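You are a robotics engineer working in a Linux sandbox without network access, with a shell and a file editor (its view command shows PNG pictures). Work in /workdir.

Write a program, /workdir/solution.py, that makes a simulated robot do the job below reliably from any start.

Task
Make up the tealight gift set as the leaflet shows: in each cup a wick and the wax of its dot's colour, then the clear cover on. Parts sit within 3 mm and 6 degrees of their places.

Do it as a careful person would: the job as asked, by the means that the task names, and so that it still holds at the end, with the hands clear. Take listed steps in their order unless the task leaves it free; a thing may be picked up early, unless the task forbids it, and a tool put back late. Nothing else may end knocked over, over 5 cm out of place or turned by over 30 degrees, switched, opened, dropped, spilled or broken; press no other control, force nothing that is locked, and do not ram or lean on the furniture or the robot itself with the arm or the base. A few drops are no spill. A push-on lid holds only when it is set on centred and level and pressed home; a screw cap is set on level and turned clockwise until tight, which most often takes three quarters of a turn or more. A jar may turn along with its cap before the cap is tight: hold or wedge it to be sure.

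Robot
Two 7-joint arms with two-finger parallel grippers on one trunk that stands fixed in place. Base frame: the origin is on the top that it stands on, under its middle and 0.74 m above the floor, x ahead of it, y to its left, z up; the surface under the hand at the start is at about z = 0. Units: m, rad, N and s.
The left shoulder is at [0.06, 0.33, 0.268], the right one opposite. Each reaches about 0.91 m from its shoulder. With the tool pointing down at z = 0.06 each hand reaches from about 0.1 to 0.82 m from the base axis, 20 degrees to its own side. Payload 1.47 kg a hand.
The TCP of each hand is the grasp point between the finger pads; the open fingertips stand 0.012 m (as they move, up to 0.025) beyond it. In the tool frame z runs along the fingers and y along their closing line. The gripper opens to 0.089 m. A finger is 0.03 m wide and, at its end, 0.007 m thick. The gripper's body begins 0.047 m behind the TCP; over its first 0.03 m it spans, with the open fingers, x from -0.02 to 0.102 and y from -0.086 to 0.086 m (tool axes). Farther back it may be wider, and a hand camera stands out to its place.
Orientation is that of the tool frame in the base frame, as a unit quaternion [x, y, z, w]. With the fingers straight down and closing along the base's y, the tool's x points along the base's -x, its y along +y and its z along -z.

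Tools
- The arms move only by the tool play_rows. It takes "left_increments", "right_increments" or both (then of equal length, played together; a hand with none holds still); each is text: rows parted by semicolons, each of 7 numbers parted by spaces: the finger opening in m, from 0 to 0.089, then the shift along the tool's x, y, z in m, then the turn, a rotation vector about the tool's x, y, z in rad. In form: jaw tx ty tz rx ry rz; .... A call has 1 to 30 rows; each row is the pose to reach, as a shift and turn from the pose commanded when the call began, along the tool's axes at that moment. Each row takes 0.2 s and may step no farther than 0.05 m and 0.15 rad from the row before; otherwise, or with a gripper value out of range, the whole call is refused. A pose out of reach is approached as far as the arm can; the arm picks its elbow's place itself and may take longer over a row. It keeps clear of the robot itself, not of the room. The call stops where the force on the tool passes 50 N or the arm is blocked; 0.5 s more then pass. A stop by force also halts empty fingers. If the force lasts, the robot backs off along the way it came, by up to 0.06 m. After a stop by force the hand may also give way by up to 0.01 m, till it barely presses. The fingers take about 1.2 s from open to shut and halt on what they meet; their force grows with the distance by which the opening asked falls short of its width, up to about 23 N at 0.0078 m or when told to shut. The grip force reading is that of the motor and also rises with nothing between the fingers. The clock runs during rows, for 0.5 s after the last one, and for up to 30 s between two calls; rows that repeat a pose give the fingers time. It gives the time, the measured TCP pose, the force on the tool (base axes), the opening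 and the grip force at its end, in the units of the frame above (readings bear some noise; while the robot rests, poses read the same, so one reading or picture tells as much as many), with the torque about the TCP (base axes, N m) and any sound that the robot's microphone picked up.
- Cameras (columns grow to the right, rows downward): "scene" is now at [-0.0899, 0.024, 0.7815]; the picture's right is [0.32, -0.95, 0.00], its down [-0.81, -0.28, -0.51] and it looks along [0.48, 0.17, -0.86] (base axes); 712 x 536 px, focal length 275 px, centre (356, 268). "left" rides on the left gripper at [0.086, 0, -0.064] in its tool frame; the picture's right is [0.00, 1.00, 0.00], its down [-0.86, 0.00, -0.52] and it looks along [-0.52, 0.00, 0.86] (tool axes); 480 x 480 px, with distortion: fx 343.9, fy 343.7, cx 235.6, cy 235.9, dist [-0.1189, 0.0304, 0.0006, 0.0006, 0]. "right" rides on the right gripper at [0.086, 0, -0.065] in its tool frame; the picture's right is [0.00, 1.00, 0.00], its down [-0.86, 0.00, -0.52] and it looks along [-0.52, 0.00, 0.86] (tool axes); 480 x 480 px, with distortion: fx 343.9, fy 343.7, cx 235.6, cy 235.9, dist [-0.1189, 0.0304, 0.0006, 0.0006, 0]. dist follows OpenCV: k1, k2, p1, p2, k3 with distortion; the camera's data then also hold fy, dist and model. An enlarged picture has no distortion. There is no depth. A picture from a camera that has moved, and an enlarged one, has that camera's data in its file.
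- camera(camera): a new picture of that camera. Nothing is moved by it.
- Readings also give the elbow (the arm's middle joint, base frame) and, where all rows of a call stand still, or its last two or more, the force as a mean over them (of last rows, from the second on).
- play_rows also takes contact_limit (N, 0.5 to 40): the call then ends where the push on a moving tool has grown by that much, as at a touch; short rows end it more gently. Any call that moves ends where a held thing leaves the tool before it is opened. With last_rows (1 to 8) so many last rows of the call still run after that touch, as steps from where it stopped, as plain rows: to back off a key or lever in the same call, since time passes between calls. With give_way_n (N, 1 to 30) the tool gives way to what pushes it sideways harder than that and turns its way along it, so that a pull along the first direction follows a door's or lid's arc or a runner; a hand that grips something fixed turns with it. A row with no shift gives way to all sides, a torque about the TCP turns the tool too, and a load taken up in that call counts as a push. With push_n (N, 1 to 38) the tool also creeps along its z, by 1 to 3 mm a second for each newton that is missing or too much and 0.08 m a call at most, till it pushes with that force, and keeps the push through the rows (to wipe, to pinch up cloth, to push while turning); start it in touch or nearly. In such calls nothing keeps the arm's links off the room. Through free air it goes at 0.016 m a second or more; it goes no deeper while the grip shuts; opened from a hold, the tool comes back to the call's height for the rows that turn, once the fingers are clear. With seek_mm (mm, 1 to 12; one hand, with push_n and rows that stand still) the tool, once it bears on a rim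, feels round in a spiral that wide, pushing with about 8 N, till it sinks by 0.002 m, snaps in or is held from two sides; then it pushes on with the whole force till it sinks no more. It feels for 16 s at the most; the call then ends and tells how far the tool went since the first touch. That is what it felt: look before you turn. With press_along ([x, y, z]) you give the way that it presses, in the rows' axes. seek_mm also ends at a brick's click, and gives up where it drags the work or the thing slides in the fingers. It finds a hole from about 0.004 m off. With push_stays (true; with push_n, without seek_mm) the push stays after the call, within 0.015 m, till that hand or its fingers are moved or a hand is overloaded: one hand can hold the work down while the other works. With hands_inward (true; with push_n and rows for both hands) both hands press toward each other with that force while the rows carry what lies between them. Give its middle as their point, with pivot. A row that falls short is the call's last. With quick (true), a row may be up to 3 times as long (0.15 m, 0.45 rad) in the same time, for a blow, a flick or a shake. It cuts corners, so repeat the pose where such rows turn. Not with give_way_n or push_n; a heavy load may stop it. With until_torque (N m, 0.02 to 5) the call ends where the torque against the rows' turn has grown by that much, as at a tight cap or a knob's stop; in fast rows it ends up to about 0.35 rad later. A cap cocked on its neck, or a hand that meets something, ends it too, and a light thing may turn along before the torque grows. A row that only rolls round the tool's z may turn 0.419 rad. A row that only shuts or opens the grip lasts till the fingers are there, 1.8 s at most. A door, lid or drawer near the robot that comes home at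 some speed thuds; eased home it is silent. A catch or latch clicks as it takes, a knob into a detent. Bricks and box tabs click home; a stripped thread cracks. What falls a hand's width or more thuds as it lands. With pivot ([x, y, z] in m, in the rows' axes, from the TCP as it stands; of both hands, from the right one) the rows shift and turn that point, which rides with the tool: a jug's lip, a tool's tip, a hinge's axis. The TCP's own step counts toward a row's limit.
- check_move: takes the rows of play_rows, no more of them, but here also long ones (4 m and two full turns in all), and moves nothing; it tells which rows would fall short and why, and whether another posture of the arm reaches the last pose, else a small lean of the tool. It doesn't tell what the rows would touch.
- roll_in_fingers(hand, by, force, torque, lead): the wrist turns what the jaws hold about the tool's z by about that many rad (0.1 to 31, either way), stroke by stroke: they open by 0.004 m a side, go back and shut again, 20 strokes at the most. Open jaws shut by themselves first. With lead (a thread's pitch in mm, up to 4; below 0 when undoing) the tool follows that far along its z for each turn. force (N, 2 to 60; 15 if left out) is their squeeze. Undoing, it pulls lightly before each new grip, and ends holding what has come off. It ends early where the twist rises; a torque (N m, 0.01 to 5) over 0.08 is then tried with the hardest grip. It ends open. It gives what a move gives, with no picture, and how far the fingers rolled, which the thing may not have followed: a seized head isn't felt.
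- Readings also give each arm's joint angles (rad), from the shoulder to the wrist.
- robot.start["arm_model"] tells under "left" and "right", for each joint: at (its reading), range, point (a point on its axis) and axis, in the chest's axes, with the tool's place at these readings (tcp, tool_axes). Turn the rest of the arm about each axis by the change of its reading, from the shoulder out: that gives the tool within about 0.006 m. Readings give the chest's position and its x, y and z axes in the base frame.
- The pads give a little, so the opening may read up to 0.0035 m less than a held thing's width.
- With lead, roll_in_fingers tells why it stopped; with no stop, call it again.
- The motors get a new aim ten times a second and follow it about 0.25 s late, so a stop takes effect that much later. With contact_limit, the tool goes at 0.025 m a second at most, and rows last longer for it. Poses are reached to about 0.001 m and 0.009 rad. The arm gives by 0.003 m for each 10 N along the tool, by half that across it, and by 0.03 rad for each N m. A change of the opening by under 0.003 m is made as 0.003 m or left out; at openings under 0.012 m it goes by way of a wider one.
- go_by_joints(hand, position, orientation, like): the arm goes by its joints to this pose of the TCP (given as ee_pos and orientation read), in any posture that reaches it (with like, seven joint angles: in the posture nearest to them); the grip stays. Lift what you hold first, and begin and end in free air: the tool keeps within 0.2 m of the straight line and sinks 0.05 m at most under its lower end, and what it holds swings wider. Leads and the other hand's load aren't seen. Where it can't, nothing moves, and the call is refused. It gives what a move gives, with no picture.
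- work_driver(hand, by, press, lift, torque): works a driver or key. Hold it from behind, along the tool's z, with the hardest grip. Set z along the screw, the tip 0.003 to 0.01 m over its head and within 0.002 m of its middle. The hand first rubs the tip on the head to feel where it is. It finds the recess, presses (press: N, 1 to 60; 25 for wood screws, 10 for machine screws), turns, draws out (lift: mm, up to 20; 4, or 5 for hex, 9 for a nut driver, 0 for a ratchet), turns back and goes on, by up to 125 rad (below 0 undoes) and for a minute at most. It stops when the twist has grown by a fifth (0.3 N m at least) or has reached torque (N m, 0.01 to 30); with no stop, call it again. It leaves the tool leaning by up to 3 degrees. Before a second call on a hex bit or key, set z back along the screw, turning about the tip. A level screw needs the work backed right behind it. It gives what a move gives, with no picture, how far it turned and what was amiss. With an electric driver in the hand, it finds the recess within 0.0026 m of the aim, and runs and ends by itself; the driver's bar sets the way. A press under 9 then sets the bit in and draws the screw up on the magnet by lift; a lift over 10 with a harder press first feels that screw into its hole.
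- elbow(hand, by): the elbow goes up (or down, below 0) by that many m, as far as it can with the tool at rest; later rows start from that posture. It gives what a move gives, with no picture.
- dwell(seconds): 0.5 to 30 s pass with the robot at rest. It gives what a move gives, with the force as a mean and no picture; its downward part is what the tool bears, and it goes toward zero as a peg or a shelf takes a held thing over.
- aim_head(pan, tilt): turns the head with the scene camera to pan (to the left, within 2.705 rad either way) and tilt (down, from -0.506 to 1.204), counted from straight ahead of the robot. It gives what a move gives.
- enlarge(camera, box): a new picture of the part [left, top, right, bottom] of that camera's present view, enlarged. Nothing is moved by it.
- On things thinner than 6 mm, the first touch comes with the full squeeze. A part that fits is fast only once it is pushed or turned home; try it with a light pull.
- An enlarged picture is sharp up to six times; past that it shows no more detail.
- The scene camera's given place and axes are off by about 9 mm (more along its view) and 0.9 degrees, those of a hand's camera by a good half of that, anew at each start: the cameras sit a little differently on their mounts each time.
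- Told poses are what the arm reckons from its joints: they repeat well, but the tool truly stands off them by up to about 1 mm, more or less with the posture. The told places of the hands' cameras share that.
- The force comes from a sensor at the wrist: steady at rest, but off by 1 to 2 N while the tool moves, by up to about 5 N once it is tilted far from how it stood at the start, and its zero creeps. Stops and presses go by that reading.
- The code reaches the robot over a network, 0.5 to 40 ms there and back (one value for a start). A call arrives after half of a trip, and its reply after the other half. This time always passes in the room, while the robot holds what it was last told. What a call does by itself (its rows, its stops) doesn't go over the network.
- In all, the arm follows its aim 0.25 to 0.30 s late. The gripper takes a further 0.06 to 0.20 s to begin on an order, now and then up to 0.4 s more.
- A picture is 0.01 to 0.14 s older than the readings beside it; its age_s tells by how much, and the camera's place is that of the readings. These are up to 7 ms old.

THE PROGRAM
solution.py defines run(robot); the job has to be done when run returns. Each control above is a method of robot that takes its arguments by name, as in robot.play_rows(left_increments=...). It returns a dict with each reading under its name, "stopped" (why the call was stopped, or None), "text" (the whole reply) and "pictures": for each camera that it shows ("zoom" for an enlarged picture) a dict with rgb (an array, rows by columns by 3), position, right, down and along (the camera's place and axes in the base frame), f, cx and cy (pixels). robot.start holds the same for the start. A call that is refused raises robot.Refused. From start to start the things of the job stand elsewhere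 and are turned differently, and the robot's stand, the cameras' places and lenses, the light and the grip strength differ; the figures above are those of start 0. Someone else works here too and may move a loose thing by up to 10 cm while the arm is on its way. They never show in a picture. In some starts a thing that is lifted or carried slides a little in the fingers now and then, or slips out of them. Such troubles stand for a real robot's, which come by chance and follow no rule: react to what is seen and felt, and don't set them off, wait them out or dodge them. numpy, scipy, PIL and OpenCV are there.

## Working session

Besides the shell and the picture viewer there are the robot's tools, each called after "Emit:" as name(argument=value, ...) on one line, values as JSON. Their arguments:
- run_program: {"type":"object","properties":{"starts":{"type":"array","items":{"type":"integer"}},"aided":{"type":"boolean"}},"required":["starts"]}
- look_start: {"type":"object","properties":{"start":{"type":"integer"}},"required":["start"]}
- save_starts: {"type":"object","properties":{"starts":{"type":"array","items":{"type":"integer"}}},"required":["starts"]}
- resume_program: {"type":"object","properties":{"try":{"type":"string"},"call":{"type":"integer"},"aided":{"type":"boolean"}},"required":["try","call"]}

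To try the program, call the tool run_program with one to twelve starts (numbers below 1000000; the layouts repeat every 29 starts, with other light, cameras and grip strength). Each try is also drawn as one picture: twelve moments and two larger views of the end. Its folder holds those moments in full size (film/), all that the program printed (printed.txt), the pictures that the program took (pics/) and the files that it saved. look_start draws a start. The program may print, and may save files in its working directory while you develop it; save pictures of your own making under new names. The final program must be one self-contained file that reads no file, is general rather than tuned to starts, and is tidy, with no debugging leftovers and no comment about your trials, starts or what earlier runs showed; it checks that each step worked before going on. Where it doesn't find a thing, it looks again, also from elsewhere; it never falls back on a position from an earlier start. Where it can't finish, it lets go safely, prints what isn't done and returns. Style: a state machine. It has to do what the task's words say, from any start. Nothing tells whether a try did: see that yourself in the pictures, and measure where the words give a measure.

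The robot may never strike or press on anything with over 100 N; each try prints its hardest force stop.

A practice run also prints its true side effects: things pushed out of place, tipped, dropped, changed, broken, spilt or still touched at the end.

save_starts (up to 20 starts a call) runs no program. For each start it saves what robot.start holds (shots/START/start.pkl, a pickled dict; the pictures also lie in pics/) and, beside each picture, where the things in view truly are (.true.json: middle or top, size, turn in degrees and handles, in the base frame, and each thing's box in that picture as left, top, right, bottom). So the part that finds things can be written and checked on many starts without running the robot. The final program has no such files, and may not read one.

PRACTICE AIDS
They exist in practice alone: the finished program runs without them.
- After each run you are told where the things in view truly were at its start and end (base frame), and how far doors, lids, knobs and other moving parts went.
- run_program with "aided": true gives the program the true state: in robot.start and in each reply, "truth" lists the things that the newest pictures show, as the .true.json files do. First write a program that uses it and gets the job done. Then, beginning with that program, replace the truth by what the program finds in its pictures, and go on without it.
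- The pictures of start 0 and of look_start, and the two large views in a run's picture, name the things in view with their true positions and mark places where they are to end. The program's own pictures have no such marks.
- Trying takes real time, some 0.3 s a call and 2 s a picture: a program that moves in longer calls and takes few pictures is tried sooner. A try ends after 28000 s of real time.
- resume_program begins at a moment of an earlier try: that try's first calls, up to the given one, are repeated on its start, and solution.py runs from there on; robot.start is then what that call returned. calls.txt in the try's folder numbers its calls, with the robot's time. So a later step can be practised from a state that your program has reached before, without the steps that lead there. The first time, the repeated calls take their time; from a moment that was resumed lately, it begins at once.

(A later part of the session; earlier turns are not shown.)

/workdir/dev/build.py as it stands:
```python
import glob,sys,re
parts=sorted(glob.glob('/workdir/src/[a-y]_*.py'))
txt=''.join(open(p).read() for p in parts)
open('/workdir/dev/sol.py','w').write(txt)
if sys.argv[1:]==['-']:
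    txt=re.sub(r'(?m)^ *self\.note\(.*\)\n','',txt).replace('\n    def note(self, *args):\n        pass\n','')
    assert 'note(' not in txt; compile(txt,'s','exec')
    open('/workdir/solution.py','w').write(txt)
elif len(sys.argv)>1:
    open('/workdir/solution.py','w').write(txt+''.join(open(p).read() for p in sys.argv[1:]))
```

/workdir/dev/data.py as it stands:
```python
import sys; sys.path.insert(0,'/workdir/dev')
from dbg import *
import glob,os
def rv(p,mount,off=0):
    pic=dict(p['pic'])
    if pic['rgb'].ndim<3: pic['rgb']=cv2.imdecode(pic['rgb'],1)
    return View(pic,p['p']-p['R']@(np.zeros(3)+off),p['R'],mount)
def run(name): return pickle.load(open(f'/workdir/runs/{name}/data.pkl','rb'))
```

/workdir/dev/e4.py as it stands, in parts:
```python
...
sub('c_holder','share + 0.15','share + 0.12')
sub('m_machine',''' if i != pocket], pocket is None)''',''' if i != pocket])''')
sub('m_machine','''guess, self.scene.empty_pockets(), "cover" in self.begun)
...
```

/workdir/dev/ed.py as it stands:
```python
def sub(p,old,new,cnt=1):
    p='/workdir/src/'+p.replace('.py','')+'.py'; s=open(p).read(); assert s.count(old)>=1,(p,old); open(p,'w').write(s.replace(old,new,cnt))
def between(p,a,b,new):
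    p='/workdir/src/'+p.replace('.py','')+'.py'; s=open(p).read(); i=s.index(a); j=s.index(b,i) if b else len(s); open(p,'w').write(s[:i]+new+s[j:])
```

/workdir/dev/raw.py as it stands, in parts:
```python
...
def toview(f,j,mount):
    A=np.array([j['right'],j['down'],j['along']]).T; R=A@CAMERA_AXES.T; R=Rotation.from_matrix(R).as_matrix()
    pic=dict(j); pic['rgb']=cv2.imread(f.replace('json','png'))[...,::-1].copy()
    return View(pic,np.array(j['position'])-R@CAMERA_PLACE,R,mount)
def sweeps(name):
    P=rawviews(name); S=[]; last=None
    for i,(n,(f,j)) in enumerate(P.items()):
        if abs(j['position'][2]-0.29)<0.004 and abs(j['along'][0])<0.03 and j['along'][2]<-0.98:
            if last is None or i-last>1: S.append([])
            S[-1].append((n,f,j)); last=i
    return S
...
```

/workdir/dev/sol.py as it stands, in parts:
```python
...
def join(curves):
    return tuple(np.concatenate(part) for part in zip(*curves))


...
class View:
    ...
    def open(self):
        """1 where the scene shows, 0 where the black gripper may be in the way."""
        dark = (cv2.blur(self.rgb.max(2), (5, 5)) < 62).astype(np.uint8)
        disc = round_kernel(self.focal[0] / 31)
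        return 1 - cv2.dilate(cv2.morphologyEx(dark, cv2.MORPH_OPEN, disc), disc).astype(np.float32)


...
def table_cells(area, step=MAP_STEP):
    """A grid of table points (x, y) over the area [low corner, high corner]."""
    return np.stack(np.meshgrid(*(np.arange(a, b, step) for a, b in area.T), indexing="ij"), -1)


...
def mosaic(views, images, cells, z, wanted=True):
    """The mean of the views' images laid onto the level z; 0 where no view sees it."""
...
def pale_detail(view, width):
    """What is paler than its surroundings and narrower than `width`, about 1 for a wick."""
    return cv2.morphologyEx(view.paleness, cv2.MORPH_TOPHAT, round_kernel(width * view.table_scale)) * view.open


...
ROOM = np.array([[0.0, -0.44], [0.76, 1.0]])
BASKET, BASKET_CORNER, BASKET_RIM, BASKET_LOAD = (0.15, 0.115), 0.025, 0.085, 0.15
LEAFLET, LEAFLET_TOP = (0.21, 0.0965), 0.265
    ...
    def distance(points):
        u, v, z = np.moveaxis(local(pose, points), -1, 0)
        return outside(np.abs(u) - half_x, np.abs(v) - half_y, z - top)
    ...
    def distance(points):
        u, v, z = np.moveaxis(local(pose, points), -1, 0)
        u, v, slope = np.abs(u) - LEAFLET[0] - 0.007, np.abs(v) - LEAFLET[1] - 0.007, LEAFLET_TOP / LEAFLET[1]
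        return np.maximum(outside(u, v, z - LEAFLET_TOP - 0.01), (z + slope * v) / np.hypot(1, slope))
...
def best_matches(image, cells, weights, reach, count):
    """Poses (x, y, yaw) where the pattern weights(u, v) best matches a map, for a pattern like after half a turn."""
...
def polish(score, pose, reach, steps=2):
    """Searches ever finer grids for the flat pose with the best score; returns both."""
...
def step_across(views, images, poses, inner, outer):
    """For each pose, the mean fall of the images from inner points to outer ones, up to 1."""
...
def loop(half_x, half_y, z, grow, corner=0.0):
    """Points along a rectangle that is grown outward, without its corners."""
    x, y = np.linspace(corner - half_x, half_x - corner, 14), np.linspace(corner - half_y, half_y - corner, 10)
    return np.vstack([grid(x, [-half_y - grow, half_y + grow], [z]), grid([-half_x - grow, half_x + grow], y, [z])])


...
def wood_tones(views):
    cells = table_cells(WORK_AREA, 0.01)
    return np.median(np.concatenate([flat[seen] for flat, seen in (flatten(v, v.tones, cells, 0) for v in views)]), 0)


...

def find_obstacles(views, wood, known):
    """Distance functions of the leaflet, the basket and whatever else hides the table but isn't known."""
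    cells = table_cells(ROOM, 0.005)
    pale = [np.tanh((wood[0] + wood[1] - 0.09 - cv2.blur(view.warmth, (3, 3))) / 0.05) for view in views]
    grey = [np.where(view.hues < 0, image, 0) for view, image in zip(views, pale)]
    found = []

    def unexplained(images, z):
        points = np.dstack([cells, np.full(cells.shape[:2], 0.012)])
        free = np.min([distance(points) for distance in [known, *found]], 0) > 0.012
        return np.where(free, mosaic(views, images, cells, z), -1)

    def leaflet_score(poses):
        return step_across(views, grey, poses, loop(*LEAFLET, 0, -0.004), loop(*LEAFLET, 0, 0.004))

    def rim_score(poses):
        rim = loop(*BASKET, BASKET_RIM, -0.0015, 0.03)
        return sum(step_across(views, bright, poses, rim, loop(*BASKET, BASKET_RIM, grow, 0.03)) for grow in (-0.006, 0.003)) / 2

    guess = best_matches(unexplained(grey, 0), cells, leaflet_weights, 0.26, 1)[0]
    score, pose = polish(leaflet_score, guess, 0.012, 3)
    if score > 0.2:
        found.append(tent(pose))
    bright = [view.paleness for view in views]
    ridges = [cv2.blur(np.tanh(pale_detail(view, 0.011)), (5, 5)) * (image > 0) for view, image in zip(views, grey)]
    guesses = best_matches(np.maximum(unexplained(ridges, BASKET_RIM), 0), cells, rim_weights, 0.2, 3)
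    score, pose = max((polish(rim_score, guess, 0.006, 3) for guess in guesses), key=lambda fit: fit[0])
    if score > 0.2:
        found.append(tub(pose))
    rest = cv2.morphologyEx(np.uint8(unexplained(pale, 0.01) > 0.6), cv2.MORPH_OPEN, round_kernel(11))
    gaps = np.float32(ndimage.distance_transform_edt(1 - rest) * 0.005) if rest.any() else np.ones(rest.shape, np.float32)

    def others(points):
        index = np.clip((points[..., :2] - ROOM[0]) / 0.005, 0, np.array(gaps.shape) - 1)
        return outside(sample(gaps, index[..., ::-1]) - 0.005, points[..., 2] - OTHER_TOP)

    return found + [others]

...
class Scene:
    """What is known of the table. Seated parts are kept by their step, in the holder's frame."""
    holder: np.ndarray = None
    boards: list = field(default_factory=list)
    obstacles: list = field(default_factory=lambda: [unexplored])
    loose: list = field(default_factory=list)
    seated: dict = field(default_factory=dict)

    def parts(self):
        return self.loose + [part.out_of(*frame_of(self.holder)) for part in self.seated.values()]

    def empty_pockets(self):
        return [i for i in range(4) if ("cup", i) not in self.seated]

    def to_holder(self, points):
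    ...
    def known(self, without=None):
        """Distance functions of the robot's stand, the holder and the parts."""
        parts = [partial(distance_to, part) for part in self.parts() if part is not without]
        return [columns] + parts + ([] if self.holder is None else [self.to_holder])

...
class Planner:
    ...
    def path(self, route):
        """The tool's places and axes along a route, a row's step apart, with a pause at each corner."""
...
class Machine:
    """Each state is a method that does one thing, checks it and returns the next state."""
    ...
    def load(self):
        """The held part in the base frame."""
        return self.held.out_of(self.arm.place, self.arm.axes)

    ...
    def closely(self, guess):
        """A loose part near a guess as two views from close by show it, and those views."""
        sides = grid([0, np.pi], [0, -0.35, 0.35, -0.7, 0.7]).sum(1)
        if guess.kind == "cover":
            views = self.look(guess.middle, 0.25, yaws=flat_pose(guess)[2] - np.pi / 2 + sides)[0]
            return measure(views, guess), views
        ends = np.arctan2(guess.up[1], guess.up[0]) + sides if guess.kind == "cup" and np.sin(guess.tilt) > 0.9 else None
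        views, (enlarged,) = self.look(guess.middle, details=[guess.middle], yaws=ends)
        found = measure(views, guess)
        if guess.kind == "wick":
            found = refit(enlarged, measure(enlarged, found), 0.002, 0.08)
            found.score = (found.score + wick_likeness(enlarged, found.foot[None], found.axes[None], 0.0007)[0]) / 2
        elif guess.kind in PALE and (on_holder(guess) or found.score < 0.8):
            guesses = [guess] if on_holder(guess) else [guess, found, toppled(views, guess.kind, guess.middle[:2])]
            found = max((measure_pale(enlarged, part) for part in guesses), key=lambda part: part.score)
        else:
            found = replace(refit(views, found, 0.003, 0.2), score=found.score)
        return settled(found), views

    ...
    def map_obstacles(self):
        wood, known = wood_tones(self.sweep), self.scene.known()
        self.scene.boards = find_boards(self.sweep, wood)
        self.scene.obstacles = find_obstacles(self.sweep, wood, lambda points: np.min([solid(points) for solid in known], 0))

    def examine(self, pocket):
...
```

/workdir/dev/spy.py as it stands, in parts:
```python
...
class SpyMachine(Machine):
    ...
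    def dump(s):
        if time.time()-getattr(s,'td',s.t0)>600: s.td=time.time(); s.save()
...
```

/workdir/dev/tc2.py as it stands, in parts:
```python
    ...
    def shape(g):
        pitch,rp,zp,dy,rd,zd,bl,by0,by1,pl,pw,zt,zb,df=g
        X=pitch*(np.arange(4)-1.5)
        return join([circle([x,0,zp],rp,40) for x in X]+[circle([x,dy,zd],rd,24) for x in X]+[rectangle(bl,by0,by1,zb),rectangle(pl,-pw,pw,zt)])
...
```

```bash
cd /workdir/dev; cat > t45.py <<'E'
from raw import *
import multiprocessing as mp
cv2.setNumThreads(1)
names=[f'037_start{s}' for s in range(332,344)]
if not os.path.exists('mounts.pkl'):
    with mp.Pool(2) as p: pickle.dump(dict(zip(names,p.map(rawmount,names))),open('mounts.pkl','wb'))
M=pickle.load(open('mounts.pkl','rb'))
def job(a):
    name,k,zero=a; mount,holder,_=M[name]; S=sweeps(name)[k]
    views=[toview(f,j,mount*(1-zero)) for n,f,j in S]; wood=wood_tones(views); K=Scene(holder=holder).known()
    cells = table_cells(ROOM, 0.005)
    pale = [np.tanh((wood[0] + wood[1] - 0.09 - cv2.blur(view.warmth, (3, 3))) / 0.05) for view in views]
    grey = [np.where(view.hues < 0, image, 0) for view, image in zip(views, pale)]
    def unexplained(images, z):
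        points = np.dstack([cells, np.full(cells.shape[:2], 0.012)])
        free = np.min([distance(points) for distance in K], 0) > 0.012
        return np.where(free, mosaic(views, images, cells, z), -1)
    def leaflet_score(poses):
        return step_across(views, grey, poses, loop(*LEAFLET, 0, -0.004), loop(*LEAFLET, 0, 0.004))
    def rim_score(poses):
        rim = loop(*BASKET, BASKET_RIM, -0.0015, 0.03)
        return sum(step_across(views, bright, poses, rim, loop(*BASKET, BASKET_RIM, grow, 0.03)) for grow in (-0.006, 0.003)) / 2
    L=[polish(leaflet_score,g,0.012,3) for g in best_matches(unexplained(grey, 0), cells, leaflet_weights, 0.26, 4)]
    bright = [view.paleness for view in views]
    ridges = [cv2.blur(np.tanh(pale_detail(view, 0.011)), (5, 5)) * (image > 0) for view, image in zip(views, grey)]
    B=[polish(rim_score,g,0.006,3) for g in best_matches(np.maximum(unexplained(ridges, BASKET_RIM), 0), cells, rim_weights, 0.2, 4)]
    f=lambda X:' '.join(f'{s:.2f}@{p[0]:.2f},{p[1]:.2f},{np.degrees(p[2]):.0f}' for s,p in X)
    return f'{name[-3:]} {k}{"z" if zero else " "} n{len(S)} L {f(L)} | B {f(B)}'
J=[(n,k,z) for n in names for k in range(len(sweeps(n))) for z in ((1,0) if k==0 else (0,))]
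with mp.Pool(2) as p:
    for o in p.imap(job,J): print(o,flush=True)
E
time python3 t45.py
```

```text
332 0z n10 L 0.63@0.54,0.15,86 0.17@0.21,0.76,90 0.36@0.53,0.06,86 0.34@0.54,0.25,86 | B 0.27@0.31,0.71,-0 0.28@0.24,0.71,180 0.18@0.27,0.45,90 0.17@0.34,0.48,179
332 0  n10 L 0.62@0.54,0.15,86 0.22@0.21,0.75,90 0.34@0.55,0.27,86 0.36@0.53,0.07,86 | B 0.57@0.27,0.74,90 0.21@0.27,0.62,91 0.23@0.34,0.74,89 0.23@0.33,0.48,179
332 1  n10 L 0.59@0.54,0.15,85 0.20@0.30,0.76,91 0.40@0.54,0.23,86 0.39@0.53,0.07,86 | B 0.62@0.27,0.74,91 0.34@0.50,0.74,91 0.25@0.27,0.67,90 0.14@0.28,0.60,92
332 2  n9 L 0.56@0.54,0.15,86 0.41@0.53,0.06,86 0.38@0.54,0.21,86 0.24@0.21,0.77,93 | B 0.62@0.28,0.74,91 0.17@0.28,0.60,92 0.32@0.05,0.70,91 0.30@0.27,0.81,91
332 3  n9 L 0.61@0.54,0.15,86 0.39@0.53,0.08,86 0.36@0.54,0.23,85 0.18@0.33,0.69,2 | B 0.59@0.27,0.74,91 0.20@0.28,0.60,90 0.22@0.31,0.48,1 0.22@0.24,0.67,181
332 4  n10 L 0.62@0.54,0.15,86 0.37@0.54,0.23,85 0.36@0.53,0.07,86 0.17@0.21,0.76,91 | B 0.59@0.28,0.74,91 0.25@0.28,0.67,90 0.13@0.28,0.60,93 0.29@0.50,0.74,91
332 5  n10 L 0.61@0.54,0.15,86 0.19@0.30,0.76,91 0.40@0.54,0.23,86 0.39@0.53,0.07,87 | B 0.61@0.27,0.74,91 0.33@0.50,0.74,91 0.24@0.27,0.67,90 0.29@0.27,0.80,92
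332 6  n9 L 0.56@0.54,0.15,86 0.40@0.53,0.06,86 0.37@0.54,0.24,85 0.14@0.21,0.69,90 | B 0.62@0.28,0.74,91 0.30@0.28,0.68,90 0.16@0.28,0.58,92 0.32@0.05,0.71,91
333 0z n10 L 0.61@0.56,0.20,88 0.21@0.26,0.76,90 0.40@0.56,0.29,88 0.19@0.38,0.87,-2 | B 0.64@0.31,0.74,90 0.27@0.31,0.67,90 0.30@0.31,0.81,90 0.23@0.31,0.59,90
333 0  n10 L 0.61@0.57,0.20,88 0.23@0.27,0.76,90 0.40@0.57,0.29,88 0.19@0.39,0.87,178 | B 0.63@0.32,0.74,90 0.29@0.28,0.48,-0 0.28@0.32,0.67,90 0.32@0.35,0.48,180
333 1  n10 L 0.60@0.57,0.20,88 0.18@0.36,0.76,90 0.42@0.57,0.29,87 0.41@0.56,0.11,88 | B 0.62@0.32,0.74,90 0.25@0.35,0.48,180 0.27@0.32,0.68,90 0.26@0.29,0.48,-0
333 2  n9 L 0.56@0.57,0.20,88 0.44@0.57,0.29,88 0.49@0.68,0.31,177 0.40@0.57,0.13,88 | B 0.59@0.32,0.74,90 0.27@0.35,0.48,180 0.24@0.32,0.68,90 0.29@0.28,0.48,0
333 3  n9 L 0.61@0.57,0.20,88 0.41@0.57,0.30,89 0.42@0.56,0.12,88 0.54@0.68,0.09,178 | B 0.57@0.32,0.74,90 0.25@0.34,0.48,180 0.32@0.26,0.71,180 0.23@0.27,0.48,-0
334 0z n10 L 0.49@0.61,0.35,92 0.30@0.62,0.26,93 0.32@0.61,0.44,91 0.07@0.51,0.35,87 | B 0.42@0.32,0.84,90 0.13@0.37,0.58,181 0.19@0.32,0.77,91 0.15@0.27,0.58,0
334 0  n10 L 0.50@0.61,0.35,92 0.31@0.62,0.26,92 0.32@0.61,0.43,91 0.10@0.51,0.35,87 | B 0.48@0.32,0.84,90 0.19@0.36,0.54,91 0.10@0.37,0.32,93 0.19@0.59,0.42,91
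334 1  n10 L 0.48@0.61,0.36,92 0.36@0.62,0.27,92 0.33@0.61,0.44,91 0.28@0.36,0.91,90 | B 0.51@0.32,0.84,90 0.23@0.55,0.75,90 0.17@0.36,0.54,90 0.20@0.59,0.40,92
335 0z n10 L 0.52@0.59,0.17,87 0.20@0.26,0.75,90 0.32@0.59,0.25,86 0.36@0.58,0.09,87 | B 0.44@0.31,0.74,90 0.24@0.31,0.67,90 0.24@0.31,0.81,91 0.19@0.32,0.60,91
335 0  n10 L 0.53@0.59,0.17,87 0.18@0.27,0.76,91 0.32@0.59,0.26,86 0.36@0.58,0.09,88 | B 0.62@0.32,0.74,90 0.22@0.32,0.64,90 0.28@0.32,0.81,90 0.34@0.09,0.73,90
335 1  n10 L 0.51@0.59,0.17,87 0.18@0.36,0.76,91 0.39@0.59,0.26,86 0.34@0.58,0.08,88 | B 0.60@0.32,0.74,90 0.22@0.32,0.64,91 0.26@0.32,0.81,90 0.31@0.54,0.74,90
336 0z n10 L 0.56@0.58,0.15,89 0.23@0.28,0.75,90 0.34@0.58,0.05,89 0.33@0.58,0.23,89 | B 0.43@0.32,0.74,90 0.23@0.32,0.81,89 0.19@0.32,0.64,90 0.33@0.10,0.72,90
336 0  n10 L 0.56@0.58,0.16,89 0.24@0.27,0.75,90 0.34@0.58,0.04,89 0.35@0.58,0.23,88 | B 0.64@0.32,0.74,90 0.25@0.32,0.80,90 0.23@0.32,0.64,90 0.33@0.09,0.74,90
336 1  n10 L 0.53@0.58,0.16,89 0.24@0.36,0.75,89 0.38@0.57,0.03,88 0.40@0.58,0.24,89 | B 0.63@0.32,0.74,90 0.23@0.32,0.64,90 0.27@0.28,0.48,-0 0.25@0.32,0.80,90
337 0z n10 L 0.62@0.58,0.21,86 0.19@0.28,0.76,90 0.28@0.40,0.86,0 0.40@0.58,0.29,86 | B 0.21@0.29,0.71,1 0.25@0.36,0.76,-0 0.29@0.10,0.73,90 0.17@0.55,0.62,91
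337 0  n10 L 0.63@0.57,0.21,86 0.26@0.27,0.76,90 0.40@0.58,0.30,85 0.29@0.39,0.87,178 | B 0.66@0.32,0.74,90 0.28@0.32,0.80,90 0.25@0.32,0.67,90 0.34@0.09,0.74,90
337 1  n10 L 0.23@0.36,0.76,90 0.60@0.58,0.21,86 0.26@0.25,0.87,-1 0.45@0.58,0.30,86 | B 0.66@0.32,0.74,90 0.27@0.32,0.67,91 0.30@0.32,0.80,90 0.27@0.36,0.48,180
337 2  n7 L 0.50@0.63,0.22,83 0.34@0.64,0.31,83 0.27@0.62,0.14,83 0.26@0.39,0.69,179 | B 0.27@0.32,0.74,90 0.16@0.33,0.48,180 0.14@0.40,0.47,179 0.20@0.26,0.70,180
337 3  n9 L 0.49@0.63,0.22,82 0.30@0.61,0.13,82 0.34@0.64,0.30,83 0.08@0.36,0.67,90 | B 0.59@0.32,0.74,90 0.25@0.37,0.48,180 0.21@0.32,0.64,91 0.31@0.26,0.70,180
337 4  n10 L 0.49@0.63,0.22,83 0.25@0.27,0.76,90 0.28@0.39,0.87,180 0.33@0.62,0.13,83 | B 0.67@0.32,0.74,90 0.28@0.32,0.80,90 0.25@0.32,0.65,90 0.29@0.36,0.48,180
337 5  n10 L 0.23@0.36,0.76,90 0.49@0.63,0.22,82 0.28@0.25,0.87,-2 0.37@0.64,0.30,83 | B 0.66@0.32,0.74,90 0.30@0.32,0.67,90 0.30@0.32,0.80,90 0.24@0.36,0.48,179
337 6  n7 L 0.48@0.64,0.21,86 0.30@0.64,0.14,86 0.34@0.65,0.29,86 0.26@0.39,0.70,180 | B 0.27@0.32,0.74,90 0.15@0.33,0.48,180 0.20@0.62,0.27,87 0.21@0.61,0.16,88
338 0z n10 L 0.50@0.59,0.31,86 0.12@0.27,0.76,89 0.38@0.60,0.41,86 0.30@0.59,0.22,86 | B 0.56@0.32,0.79,90 0.22@0.32,0.73,91 0.21@0.32,0.65,91 0.25@0.32,0.85,89
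338 0  n10 L 0.52@0.59,0.31,86 0.13@0.27,0.77,90 0.38@0.60,0.41,86 0.12@0.49,0.31,91 | B 0.57@0.32,0.79,90 0.24@0.32,0.72,91 0.15@0.32,0.66,93 0.25@0.32,0.85,89
338 1  n10 L 0.58@0.59,0.31,86 0.13@0.36,0.76,92 0.32@0.60,0.40,85 0.25@0.36,0.86,90 | B 0.57@0.32,0.79,90 0.23@0.32,0.69,91 0.18@0.32,0.64,90 0.27@0.33,0.53,-0
338 2  n9 L 0.57@0.59,0.31,86 0.39@0.60,0.41,85 0.36@0.58,0.22,86 0.50@0.70,0.19,177 | B 0.51@0.32,0.79,90 0.19@0.32,0.72,90 0.12@0.57,0.22,87 0.17@0.36,0.49,90
338 3  n9 L 0.60@0.59,0.31,86 0.33@0.58,0.22,86 0.37@0.60,0.40,85 0.50@0.70,0.19,177 | B 0.52@0.32,0.79,90 0.20@0.36,0.49,90 0.10@0.35,0.36,87 0.22@0.32,0.73,91
339 0z n10 L 0.63@0.58,0.21,89 0.22@0.28,0.76,90 0.37@0.58,0.31,89 0.40@0.58,0.14,91 | B 0.23@0.28,0.71,1 0.30@0.36,0.71,0 0.33@0.10,0.74,90 0.17@0.32,0.76,87
339 0  n10 L 0.63@0.58,0.21,90 0.21@0.27,0.76,89 0.37@0.58,0.31,89 0.40@0.58,0.13,90 | B 0.62@0.32,0.74,90 0.27@0.36,0.48,180 0.28@0.28,0.48,-1 0.27@0.32,0.66,90
339 1  n10 L 0.60@0.58,0.21,90 0.21@0.36,0.76,89 0.40@0.58,0.31,88 0.38@0.58,0.12,90 | B 0.62@0.32,0.74,89 0.25@0.31,0.67,88 0.25@0.32,0.83,91 0.33@0.54,0.74,89
340 0z n10 L 0.61@0.55,0.16,84 0.38@0.54,0.07,85 0.38@0.56,0.28,84 0.49@0.65,0.04,175 | B 0.57@0.27,0.79,90 0.23@0.27,0.64,90 0.25@0.27,0.72,90 0.26@0.50,0.78,90
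340 0  n10 L 0.61@0.55,0.17,85 0.38@0.54,0.08,84 0.38@0.56,0.26,84 0.49@0.65,0.05,175 | B 0.56@0.27,0.79,90 0.23@0.27,0.65,90 0.21@0.28,0.49,90 0.34@0.20,0.76,180
340 1  n10 L 0.62@0.55,0.16,85 0.40@0.54,0.08,84 0.43@0.56,0.25,84 0.51@0.65,0.04,175 | B 0.50@0.27,0.79,90 0.18@0.27,0.49,89 0.31@0.20,0.76,180 0.25@0.50,0.76,90
340 2  n9 L 0.60@0.55,0.16,85 0.41@0.56,0.24,84 0.43@0.54,0.08,85 0.43@0.65,0.03,176 | B 0.55@0.27,0.79,90 0.27@0.27,0.69,90 0.23@0.28,0.53,180 0.18@0.27,0.62,91
341 0z n10 L 0.63@0.55,0.13,87 0.17@0.21,0.68,91 0.40@0.55,0.21,88 0.16@0.30,0.68,91 | B 0.32@0.27,0.69,90 0.13@0.27,0.61,90 0.27@0.05,0.68,90 0.25@0.05,0.62,90
341 0  n10 L 0.62@0.55,0.14,87 0.17@0.20,0.68,91 0.38@0.54,0.05,87 0.37@0.55,0.23,88 | B 0.64@0.27,0.69,90 0.27@0.27,0.61,90 0.32@0.27,0.76,91 0.27@0.04,0.68,90
341 1  n10 L 0.63@0.55,0.13,87 0.42@0.54,0.06,87 0.41@0.55,0.22,87 0.52@0.65,0.02,178 | B 0.63@0.27,0.69,90 0.37@0.49,0.68,90 0.28@0.27,0.76,90 0.28@0.27,0.62,90
342 0z n10 L 0.51@0.60,0.13,96 0.18@0.27,0.69,89 0.24@0.39,0.81,179 0.30@0.60,0.05,95 | B 0.62@0.32,0.69,90 0.27@0.32,0.62,90 0.27@0.32,0.76,90 0.36@0.09,0.69,90
342 0  n10 L 0.53@0.60,0.13,96 0.20@0.27,0.69,90 0.25@0.39,0.80,178 0.32@0.60,0.06,95 | B 0.64@0.32,0.69,90 0.29@0.25,0.69,90 0.14@0.58,0.09,94 0.23@0.32,0.56,91
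343 0z n10 L 0.47@0.59,0.25,87 0.40@0.59,0.34,87 0.35@0.58,0.19,88 0.25@0.36,-0.28,-0 | B 0.42@0.32,0.79,90 0.18@0.32,0.71,90 0.16@0.32,0.65,91 0.13@0.38,0.14,2
343 0  n10 L 0.54@0.58,0.26,87 0.39@0.59,0.34,87 0.33@0.58,0.17,88 0.19@0.27,0.82,90 | B 0.56@0.32,0.79,90 0.19@0.32,0.65,91 0.19@0.37,0.53,180 0.21@0.32,0.86,88
343 1  n10 L 0.54@0.58,0.25,88 0.12@0.36,0.74,90 0.34@0.58,0.33,88 0.26@0.36,0.85,91 | B 0.51@0.32,0.79,90 0.18@0.32,0.67,92 0.21@0.36,0.53,180 0.13@0.38,0.13,2
343 2  n9 L 0.56@0.58,0.25,88 0.37@0.59,0.33,88 0.35@0.58,0.16,88 0.51@0.69,0.14,178 | B 0.50@0.32,0.79,91 0.13@0.32,0.65,91 0.13@0.09,0.65,88 0.22@0.10,0.77,91
343 3  n9 L 0.55@0.58,0.25,87 0.38@0.58,0.33,87 0.35@0.58,0.17,88 0.25@0.26,0.74,1 | B 0.51@0.32,0.79,92 0.22@0.35,0.49,91 0.16@0.33,0.73,93 0.13@0.33,0.65,93
real	4m20.568s
user	6m39.128s
sys	0m11.471s
```

```bash
cd /workdir/dev; cat > e2.py <<'E'
from ed import *
sub('g_room','''def find_obstacles(views, wood, known):
    """Distance functions of the leaflet, the basket and whatever else hides the table but isn't known."""
''','''def find_obstacles(views, wood, known, poses):
    """Distance functions of the leaflet, the basket and whatever else hides the table but isn't known.

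    `poses` keeps where the first two were last seen, so that one poor sweep doesn't lose them.
    """
''')
between('g_room','''    guess = best_matches(unexplained(grey, 0)''','''    rest = cv2.morphologyEx''','''    def add(solid, score, guesses, reach):
        fits = [polish(score, guess, reach, 3) for guess in ([poses[solid]] if solid in poses else []) + guesses]
        value, pose = fits[np.argmax([value - 0.03 * rank for rank, (value, _) in enumerate(fits)])]
        if value > 0.2:
            poses[solid] = pose
        if solid in poses:
            found.append(solid(poses[solid]))

    add(tent, leaflet_score, best_matches(unexplained(grey, 0), cells, leaflet_weights, 0.26, 3), 0.012)
    bright = [view.paleness for view in views]
    ridges = [cv2.blur(np.tanh(pale_detail(view, 0.011)), (5, 5)) * (image > 0) for view, image in zip(views, grey)]
    add(tub, rim_score, best_matches(np.maximum(unexplained(ridges, BASKET_RIM), 0), cells, rim_weights, 0.2, 3), 0.006)
''')
sub('l_plan','''    obstacles: list = field(default_factory=lambda: [unexplored])
''','''    obstacles: list = field(default_factory=lambda: [unexplored])
    obstacle_poses: dict = field(default_factory=dict)
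''')
sub('m_machine','''        self.scene.obstacles = find_obstacles(self.sweep, wood, lambda points: np.min([solid(points) for solid in known], 0))
''','''        self.scene.obstacles = find_obstacles(self.sweep, wood, lambda points: np.min([solid(points) for solid in known], 0),
                                              self.scene.obstacle_poses)
''')
E
python3 e2.py; cd ..; python3 dev/build.py; cd dev; cat > t46.py <<'E'
from raw import *
import multiprocessing as mp
cv2.setNumThreads(1)
M=pickle.load(open('mounts.pkl','rb'))
def job(name):
    mount,holder,_=M[name]; S=sweeps(name); m=Machine.__new__(Machine); m.scene=Scene(holder=holder); out=name[-3:]
    for k,z in [(0,0)]+[(k,1) for k in range(len(S))]:
        m.sweep=[toview(f,j,mount*z) for n,f,j in S[k]]; m.map_obstacles()
        out+=' | '+' '.join(f'{p[0]:.2f},{p[1]:.2f},{np.degrees(p[2]):.0f}' for p in m.scene.obstacle_poses.values())
    return out
with mp.Pool(2) as p:
    for o in p.imap(job,sorted(M,key=lambda n:n[-3:]!='337')): print(o,flush=True)
E
(time python3 t46.py) > t46.out 2>&1 &
cd ../runs/037_start332; python3 - <<'E'
import glob,re,json,cv2,numpy as np
F=sorted(glob.glob('pics/*_zoom.png'),key=lambda f:int(re.findall(r'\d+',f)[0]))
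print(len(F),[int(re.findall(r'\d+',f)[0]) for f in F])
E
```

```text
170 [83, 90, 95, 100, 104, 109, 113, 130, 145, 149, 153, 158, 175, 189, 193, 197, 202, 218, 232, 236, 240, 245, 261, 275, 279, 283, 288, 304, 318, 322, 326, 330, 347, 361, 365, 369, 375, 402, 407, 422, 436, 440, 445, 452, 480, 484, 499, 513, 517, 522, 526, 580, 585, 589, 593, 597, 601, 606, 610, 614, 618, 654, 658, 663, 667, 671, 676, 680, 684, 689, 693, 728, 733, 737, 741, 745, 749, 753, 757, 762, 766, 790, 794, 811, 826, 830, 834, 838, 855, 870, 874, 878, 882, 898, 913, 917, 921, 925, 978, 982, 986, 990, 994, 998, 1002, 1006, 1011, 1015, 1019, 1023, 1027, 1032, 1036, 1040, 1044, 1048, 1052, 1056, 1060, 1064, 1081, 1085, 1089, 1093, 1097, 1101, 1138, 1143, 1147, 1151, 1155, 1159, 1163, 1167, 1172, 1176, 1180, 1184, 1188, 1192, 1196, 1200, 1204, 1208, 1212, 1216, 1220, 1224, 1241, 1245, 1249, 1253, 1257, 1261, 1265, 1269, 1322, 1326, 1330, 1334, 1338, 1342, 1346, 1351, 1356, 1360, 1375, 1390, 1394, 1415]
```

View /workdir/runs/037_start332/film.png

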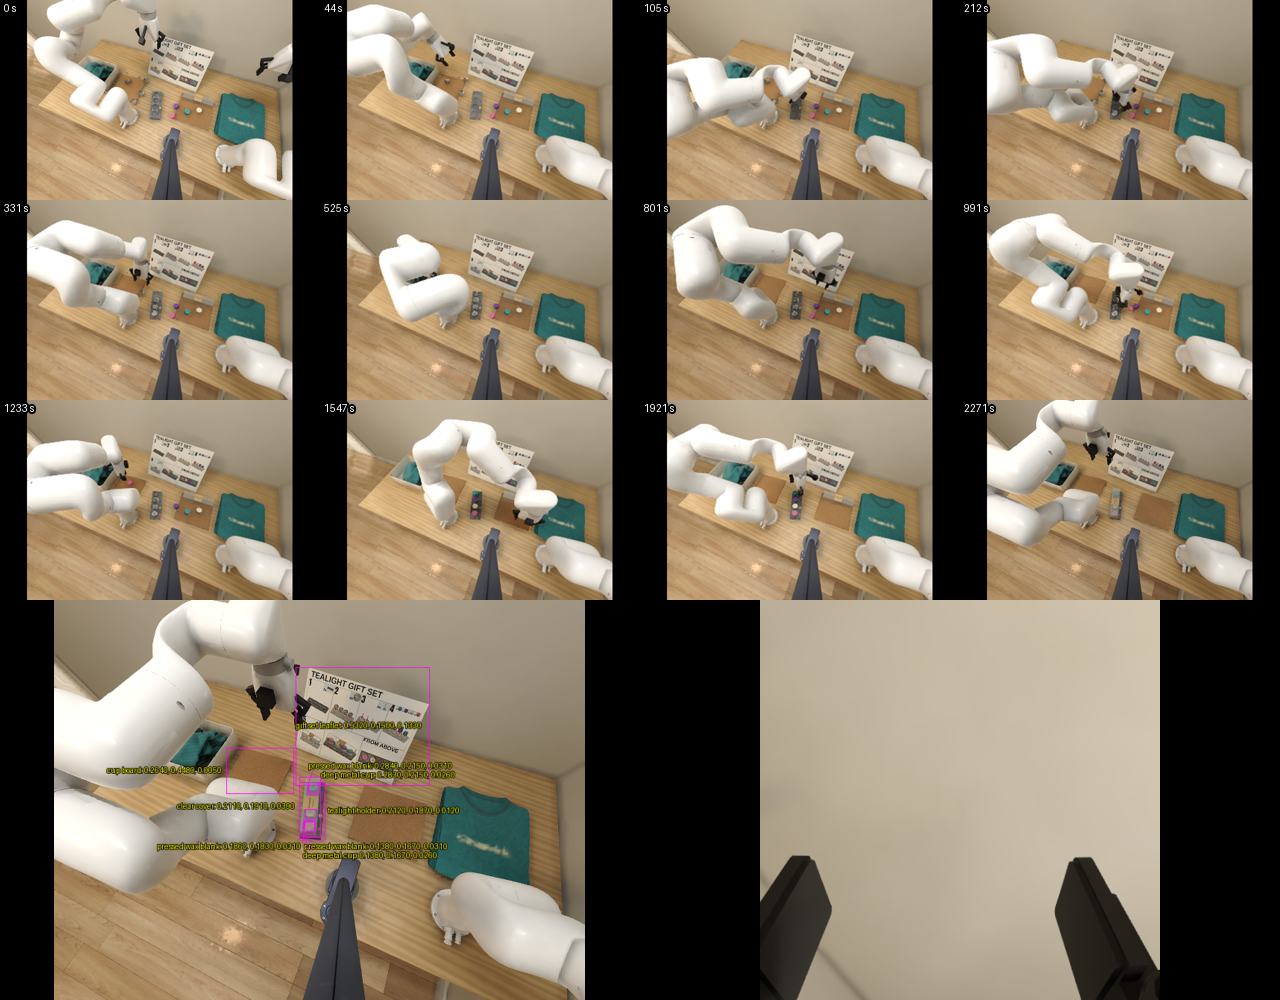

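```bash
cd /workdir/dev; cat > z.py <<'E'
import sys,glob,cv2,numpy as np
run,size=sys.argv[1],int(sys.argv[2]); out=[]
for n in sys.argv[3:]:
    f=glob.glob(f'/workdir/runs/{run}/pics/{int(n):03d}_*.png')[0]
    im=cv2.resize(cv2.imread(f),(size,size),interpolation=cv2.INTER_AREA); cv2.putText(im,n,(5,20),0,0.7,(255,255,255),2); out.append(im)
k=1500//size
while len(out)%k: out.append(0*out[0])
cv2.imwrite('m.png',np.vstack([np.hstack(out[i:i+k]) for i in range(0,len(out),k)]))
E
python3 z.py 037_start332 250 522 526 614 618 689 693 762 766 790 794 921 925 1002 1006 1011 1015 1081 1085 1089 1093 1163 1167 1241 1245 1346 1351 1356 1360 1375 1390
```

```text
(no output)
```

View /workdir/dev/m.png

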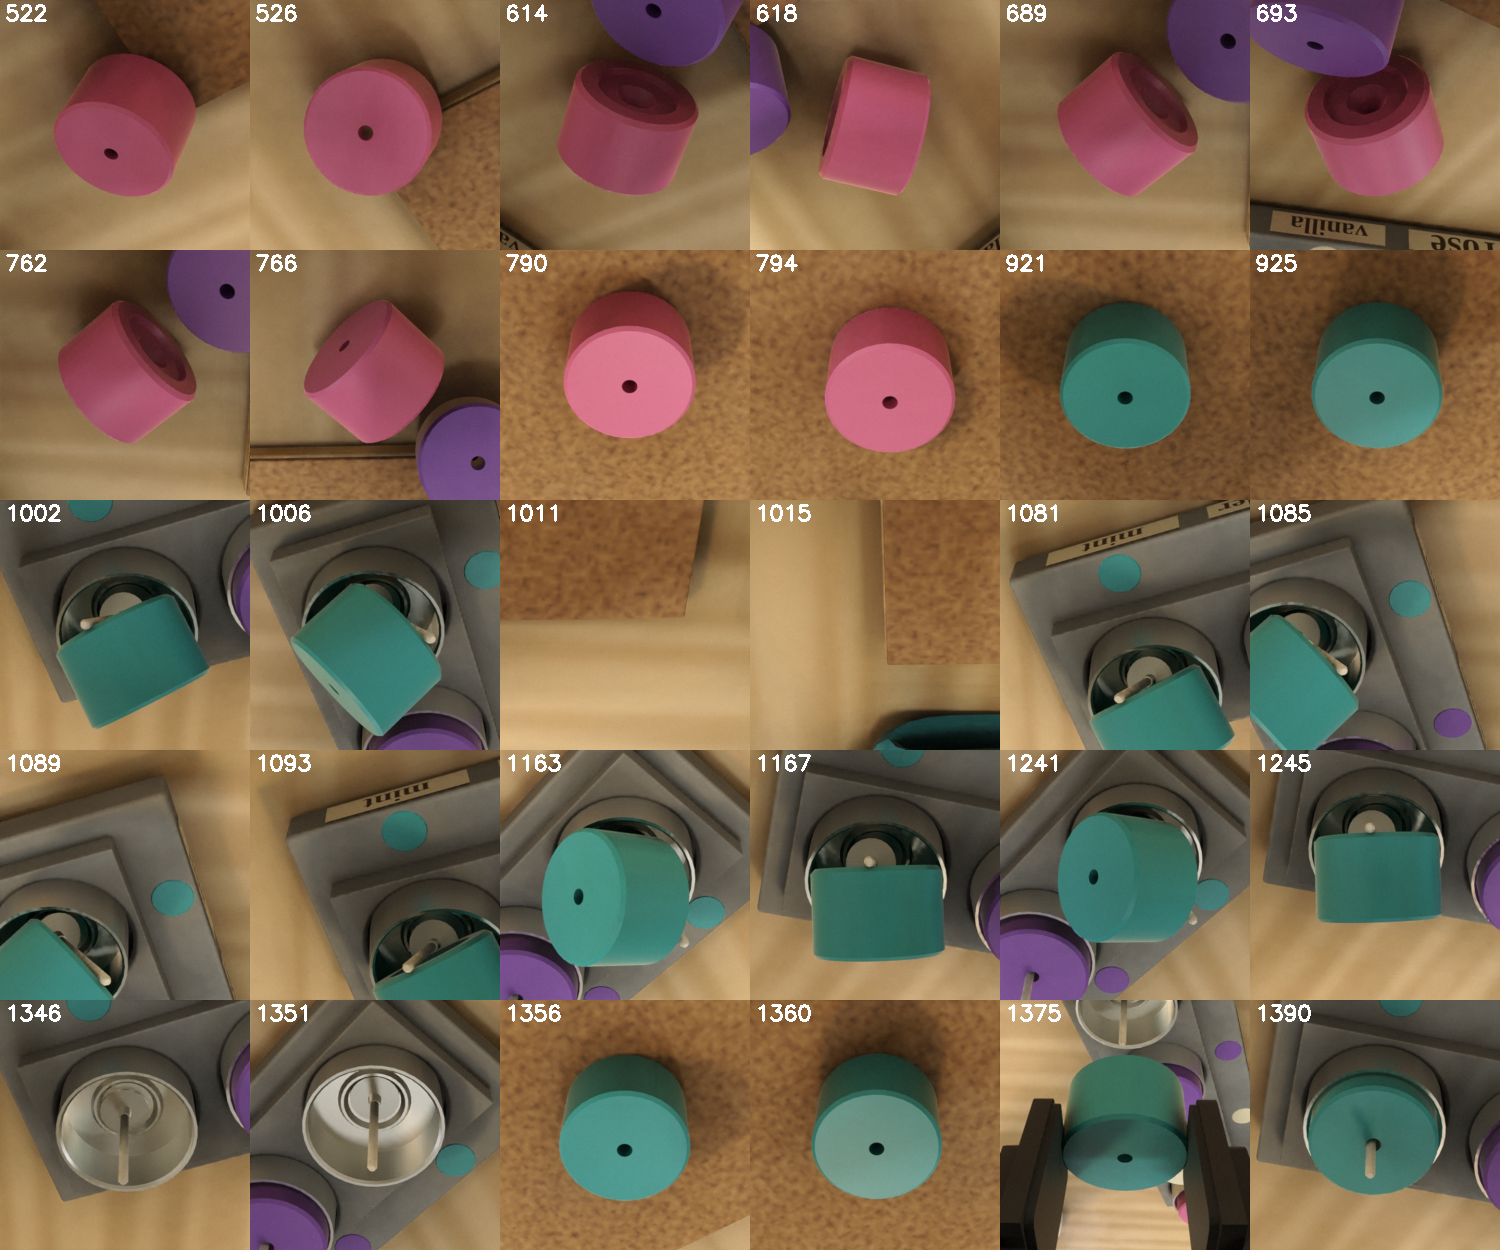

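```bash
cd /workdir/dev; cat > e3.py <<'E'
from ed import *
sub('m_machine','''if guess.kind == "cup" and np.sin(guess.tilt) > 0.9 else None''','''if guess.kind != "wick" and np.sin(guess.tilt) > 0.9 else None''')
E
python3 e3.py; cat t46.out; ls ../runs/037_start337/pics | grep png | sort -n | awk -F_ '$1>600 && $1<1140 {printf "%s%s ",$1,substr($2,1,1)}'; echo; ls ../runs/037_start339/pics | grep png | sort -n | awk -F_ '$1>240 && $1<520 {printf "%s%s ",$1,substr($2,1,1)}'; cat ../src/k_arm.py
```

```text
610l 611z 614l 615z 621l 624l 627l 630l 633l 636l 640l 643l 644z 647l 648z 651l 652z 655l 656z 659l 660z 663l 664z 667l 668z 671l 672z 676l 677z 681l 682z 687l 704l 705z 709l 710z 717l 734l 737l 741l 744l 747l 750l 753l 756l 759l 763l 764z 767l 768z 771l 772z 775l 776z 779l 780z 783l 784z 787l 788z 792l 793z 796l 797z 800l 801z 807l 823l 826l 829l 832l 835l 838l 842l 845l 848l 851l 854l 855z 859l 860z 863l 864z 868l 869z 872l 873z 876l 877z 880l 881z 884l 885z 888l 889z 892l 893z 900l 915l 918l 921l 924l 927l 930l 934l 938l 941l 944l 947l 948z 951l 952z 955l 956z 960l 961z 964l 965z 968l 969z 972l 973z 976l 977z 980l 981z 984l 985z 990l 1009l 1010z 1013l 1014z 1027l 1030l 1033l 1036l 1039l 1042l 1046l 1049l 1050z 1053l 1054z 1057l 1058z 1061l 1062z 1065l 1066z 1070l 1071z 1074l 1075z 1078l 1079z 1082l 1083z 1086l 1087z 1093l 1112l 1113z 1116l 1117z 1122l 1131l 1132z 
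242l 243z 249l 258l 259z 272l 273z 276l 277z 281l 282z 285l 286z 292l 301l 302z 315l 316z 319l 320z 324l 325z 328l 329z 334l 344l 345z 357l 358z 362l 363z 366l 367z 370l 371z 377l 386l 387z 400l 401z 404l 405z 408l 409z 412l 413z 419l 430l 433l 436l 439l 442l 446l 449l 452l 455l 458l 461l 462z 465l 466z 469l 470z 474l 475z 478l 479z 483l 484z 487l 488z 492l 493z 497l 498z 501l 502z 505l 506z 509l 510z 516l 

# ---------------------------------------------------------------- the arm

DOWN = np.diag([-1.0, 1.0, -1.0])
WIDE_OPEN = 0.089


def pointing(yaw, lean=0.0):
    """Tool axes: straight down, leant about the closing line (camera side up if positive), turned."""
    return rot("z", yaw) @ rot("y", lean) @ DOWN


def fingertip(opening):
    """How far the fingertips stand beyond the TCP."""
    return np.interp(opening, [0, 0.02, 0.036, 0.045, 0.06, 0.089], [0.0241, 0.0251, 0.0245, 0.0234, 0.0208, 0.012])


def postures_between(a, b, shares):
    """Postures on the way from one to another, with the shoulder's three angles going the shortest way round."""
    ends = np.array([b, b * [1, -1, 1, 1, 1, 1, 1] + np.pi * np.array([1, 0, 1, 0, 0, 0, 0])])
    ways = np.c_[wrap(ends[:, :3] - a[:3]), ends[:, 3:] - a[3:]]
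    return a + np.outer(shares, ways[(ways ** 2).sum(1).argmin()])


class Kinematics:
    """Closed-form model of a 7-joint arm with a ball shoulder, from the robot's own description."""

    def __init__(self, start, hand):
        model = start["arm_model"][hand]
        chest = np.array(start["chest axes"]).T
        points = np.array(model["point"] + [model["tcp"]]) @ chest.T + start["chest position"]
        axes = np.array(model["axis"]) @ chest.T
        for i, angle in enumerate(model["at"]):
            back = turn(-angle * unit(axes[i]))
            points[i + 1:] = (points[i + 1:] - points[i]) @ back.T + points[i]
            axes[i + 1:] = axes[i + 1:] @ back.T
        self.shoulder = points[1]
        self.upper, self.fore, self.hand = np.diff(points[[1, 3, 5, 7]], axis=0) * [1, 0, 1]
        self.signs = np.sign(axes[:, 1] + axes[:, 2])
        self.limits = np.array(model["range"])

    def forward(self, joints):
        """TCP places, tool axes, elbows and wrists for rows of joint angles."""
        t = np.atleast_2d(joints) * self.signs
        upper = rot("z", t[:, 0]) @ rot("y", t[:, 1]) @ rot("z", t[:, 2])
        fore = upper @ rot("y", t[:, 3])
        hand = fore @ rot("z", t[:, 4]) @ rot("y", t[:, 5])
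        elbow = self.shoulder + upper @ self.upper
        wrist = elbow + fore @ self.fore
        return wrist + hand @ self.hand, hand @ rot("z", t[:, 6] + np.pi), elbow, wrist

    def postures(self, place, axes):
        """Rows of joint angles that reach a pose with the wrist bent its usual way, over the range of the last joint."""
        t7 = np.linspace(-2.6, 2.6, 161)
        hand = axes @ rot("z", -t7 - np.pi)
        reach = np.einsum("nji,nj->ni", hand, self.shoulder - place + hand @ self.hand)
        a, b = np.linalg.norm(self.upper), np.linalg.norm(self.fore)
        with np.errstate(invalid="ignore"):
            t4 = np.arccos(((reach ** 2).sum(1) - a * a - b * b) / (2 * a * b))
            t4 += np.arctan2(self.upper[0], self.upper[2]) - np.arctan2(self.fore[0], self.fore[2])
            back = -(rot("y", -np.nan_to_num(t4)) @ self.upper + self.fore)
            t6 = wrap(np.arccos(back[:, 2] / np.hypot(reach[:, 0], reach[:, 2])) - np.arctan2(reach[:, 0], reach[:, 2]))
        real = np.isfinite(t4 + t6)
        if not real.any():
            return np.zeros((0, 7))
        t4, t6, t7, hand, reach, back = (v[real] for v in (t4, t6, t7, hand, reach, back))
        mid = np.einsum("nij,nj->ni", rot("y", t6), reach)
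        t5 = wrap(np.arctan2(back[:, 1], back[:, 0]) - np.arctan2(mid[:, 1], mid[:, 0]))
        upper = hand @ rot("y", -t6) @ rot("z", -t5) @ rot("y", -t4)
        t1, t2 = np.arctan2(upper[:, 1, 2], upper[:, 0, 2]), np.arccos(np.clip(upper[:, 2, 2], -1, 1))
        t3 = np.arctan2(upper[:, 2, 1], -upper[:, 2, 0])
        q = np.vstack([np.c_[t1, t2, t3, t4, t5, t6, t7],
                       np.c_[wrap(t1 + np.pi), -t2, wrap(t3 + np.pi), t4, t5, t6, t7]]) * self.signs
        usual = (np.abs(q[:, 4]) < 1.5) & (q[:, 5] > 0.25) & (np.abs(q[:, 2]) < 1.6)
        return q[usual & ((q > self.limits[:, 0] + 0.02) & (q < self.limits[:, 1] - 0.02)).all(1)]

    def strain(self, q):
        """How awkward postures are: the elbow swung out or folded tight, twisted, or close to a joint's limit."""
        room = np.minimum(q - self.limits[:, 0], self.limits[:, 1] - q)
        swivel, folded = np.sin(q[:, 1]) * np.sin(q[:, 2]), np.maximum(1 - room[:, 3] / 0.22, 0)
        twist = 0.5 * q[:, 4] ** 2 + 0.2 * q[:, 2] ** 2 + 8 * np.maximum(np.abs(q[:, 6]) - 1.9, 0) ** 2
        return 10 * swivel ** 2 + 14 * folded ** 2 + twist + (0.03 / room).sum(1)

    def best(self, place, axes):
        """The easiest posture for a pose and its strain; (None, inf) if there is none."""
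        q = self.postures(place, axes)
        if not len(q):
            return None, np.inf
        strain = self.strain(q)
        return q[strain.argmin()], strain.min()


class Arm:
    """One arm's readings and elementary moves. A move returns whether it ran to its end."""

    def __init__(self, robot, hand):
        self.robot, self.hand, self.model = robot, hand, Kinematics(robot.start, hand)
        self.read(robot.start)
        self.jaw = min(self.width, WIDE_OPEN)

    def read(self, reply):
        self.place = np.array(reply[f"{self.hand}_ee_pos"])
        self.axes = Rotation.from_quat(reply[f"{self.hand}_orientation"]).as_matrix()
        self.joints, self.width = np.array(reply[f"{self.hand}_joint angles"]), reply[f"{self.hand}_grip_width"]
        return not reply.get("stopped")

    def easy_joints(self):
        """The easy posture that reaches the present pose with about the present roll."""
        options = self.model.postures(self.place, self.axes)
        if not len(options):
            return self.joints
        return options[(self.model.strain(options) + 3 * (options[:, 6] - self.joints[6]) ** 2).argmin()]

    def raise_elbow(self):
        """Brings the elbow up where it has sunk under that of the easy posture."""
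        sunk = np.subtract(*self.model.forward([self.easy_joints(), self.joints])[2][:, 2])
        if sunk > 0.025:
            self.read(self.robot.elbow(hand=self.hand, by=float(sunk)))

    def row_to(self, place, axes):
        return np.concatenate([(place - self.place) @ self.axes, Rotation.from_matrix(self.axes.T @ axes).as_rotvec()], -1)

    def play(self, rows, **options):
        text = ";".join(" ".join(f"{v:.6f}" for v in (self.jaw, *row)) for row in rows)
        return self.read(self.robot.play_rows(**{f"{self.hand}_increments": text}, **options))

    def pressing(self, force):
        """Options for a move that keeps pressing straight down."""
        return {"push_n": force, "press_along": (-UP @ self.axes).round(4).tolist()}

    def glide(self, place, axes=None, step=0.025, **options):
        """Goes to a pose in a straight line."""
        row = self.row_to(place, self.axes if axes is None else axes)
        count = int(min(max(np.linalg.norm(row[:3]) / step, np.linalg.norm(row[3:]) / 0.1), 28)) + 1
        return self.play(np.outer(np.r_[1:count + 1, count] / count, row), **options)

    def shift(self, by, **options):
        return self.glide(self.place + by, **options)

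    def follow(self, places, axes):
        """Goes through poses that lie a row's step apart."""
        for rows in np.array_split(np.arange(len(places)), len(places) // 25 + 1):
            if not self.play(self.row_to(places[rows], axes[rows])):
                return False
            left = self.row_to(places[rows[-1]], axes[rows[-1]])
            if np.linalg.norm(left[:3]) > 0.01 or np.linalg.norm(left[3:]) > 0.035:
                return False
        return True

    def grip(self, opening):
        self.jaw = opening
        self.play(np.zeros((1, 6)))
        return self.play(np.zeros((2, 6)))

    def swing(self, joints):
        """Goes to a posture by the joints, on a way of the robot's choosing: for use high over the table."""
        place, axes = (v[0] for v in self.model.forward(joints)[:2])
        return self.read(self.robot.go_by_joints(hand=self.hand, position=place.tolist(), like=np.asarray(joints).tolist(),
                                                 orientation=Rotation.from_matrix(axes).as_quat().tolist()))
```

```bash
cd /workdir/dev; python3 z.py 037_start339 300 409 413 419 510 516; cp m.png m1.png; python3 z.py 037_start337 300 677 682 687 705 710 717 797 801 807 889 893 900 985 990 1010 1014 1087 1093 1113 1117; python3 -c "
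import cv2,numpy as np
cv2.imwrite('m.png',np.vstack([cv2.imread('m1.png'),cv2.imread('m.png')]))"; cat t46.out
```

```text
(no output)
```

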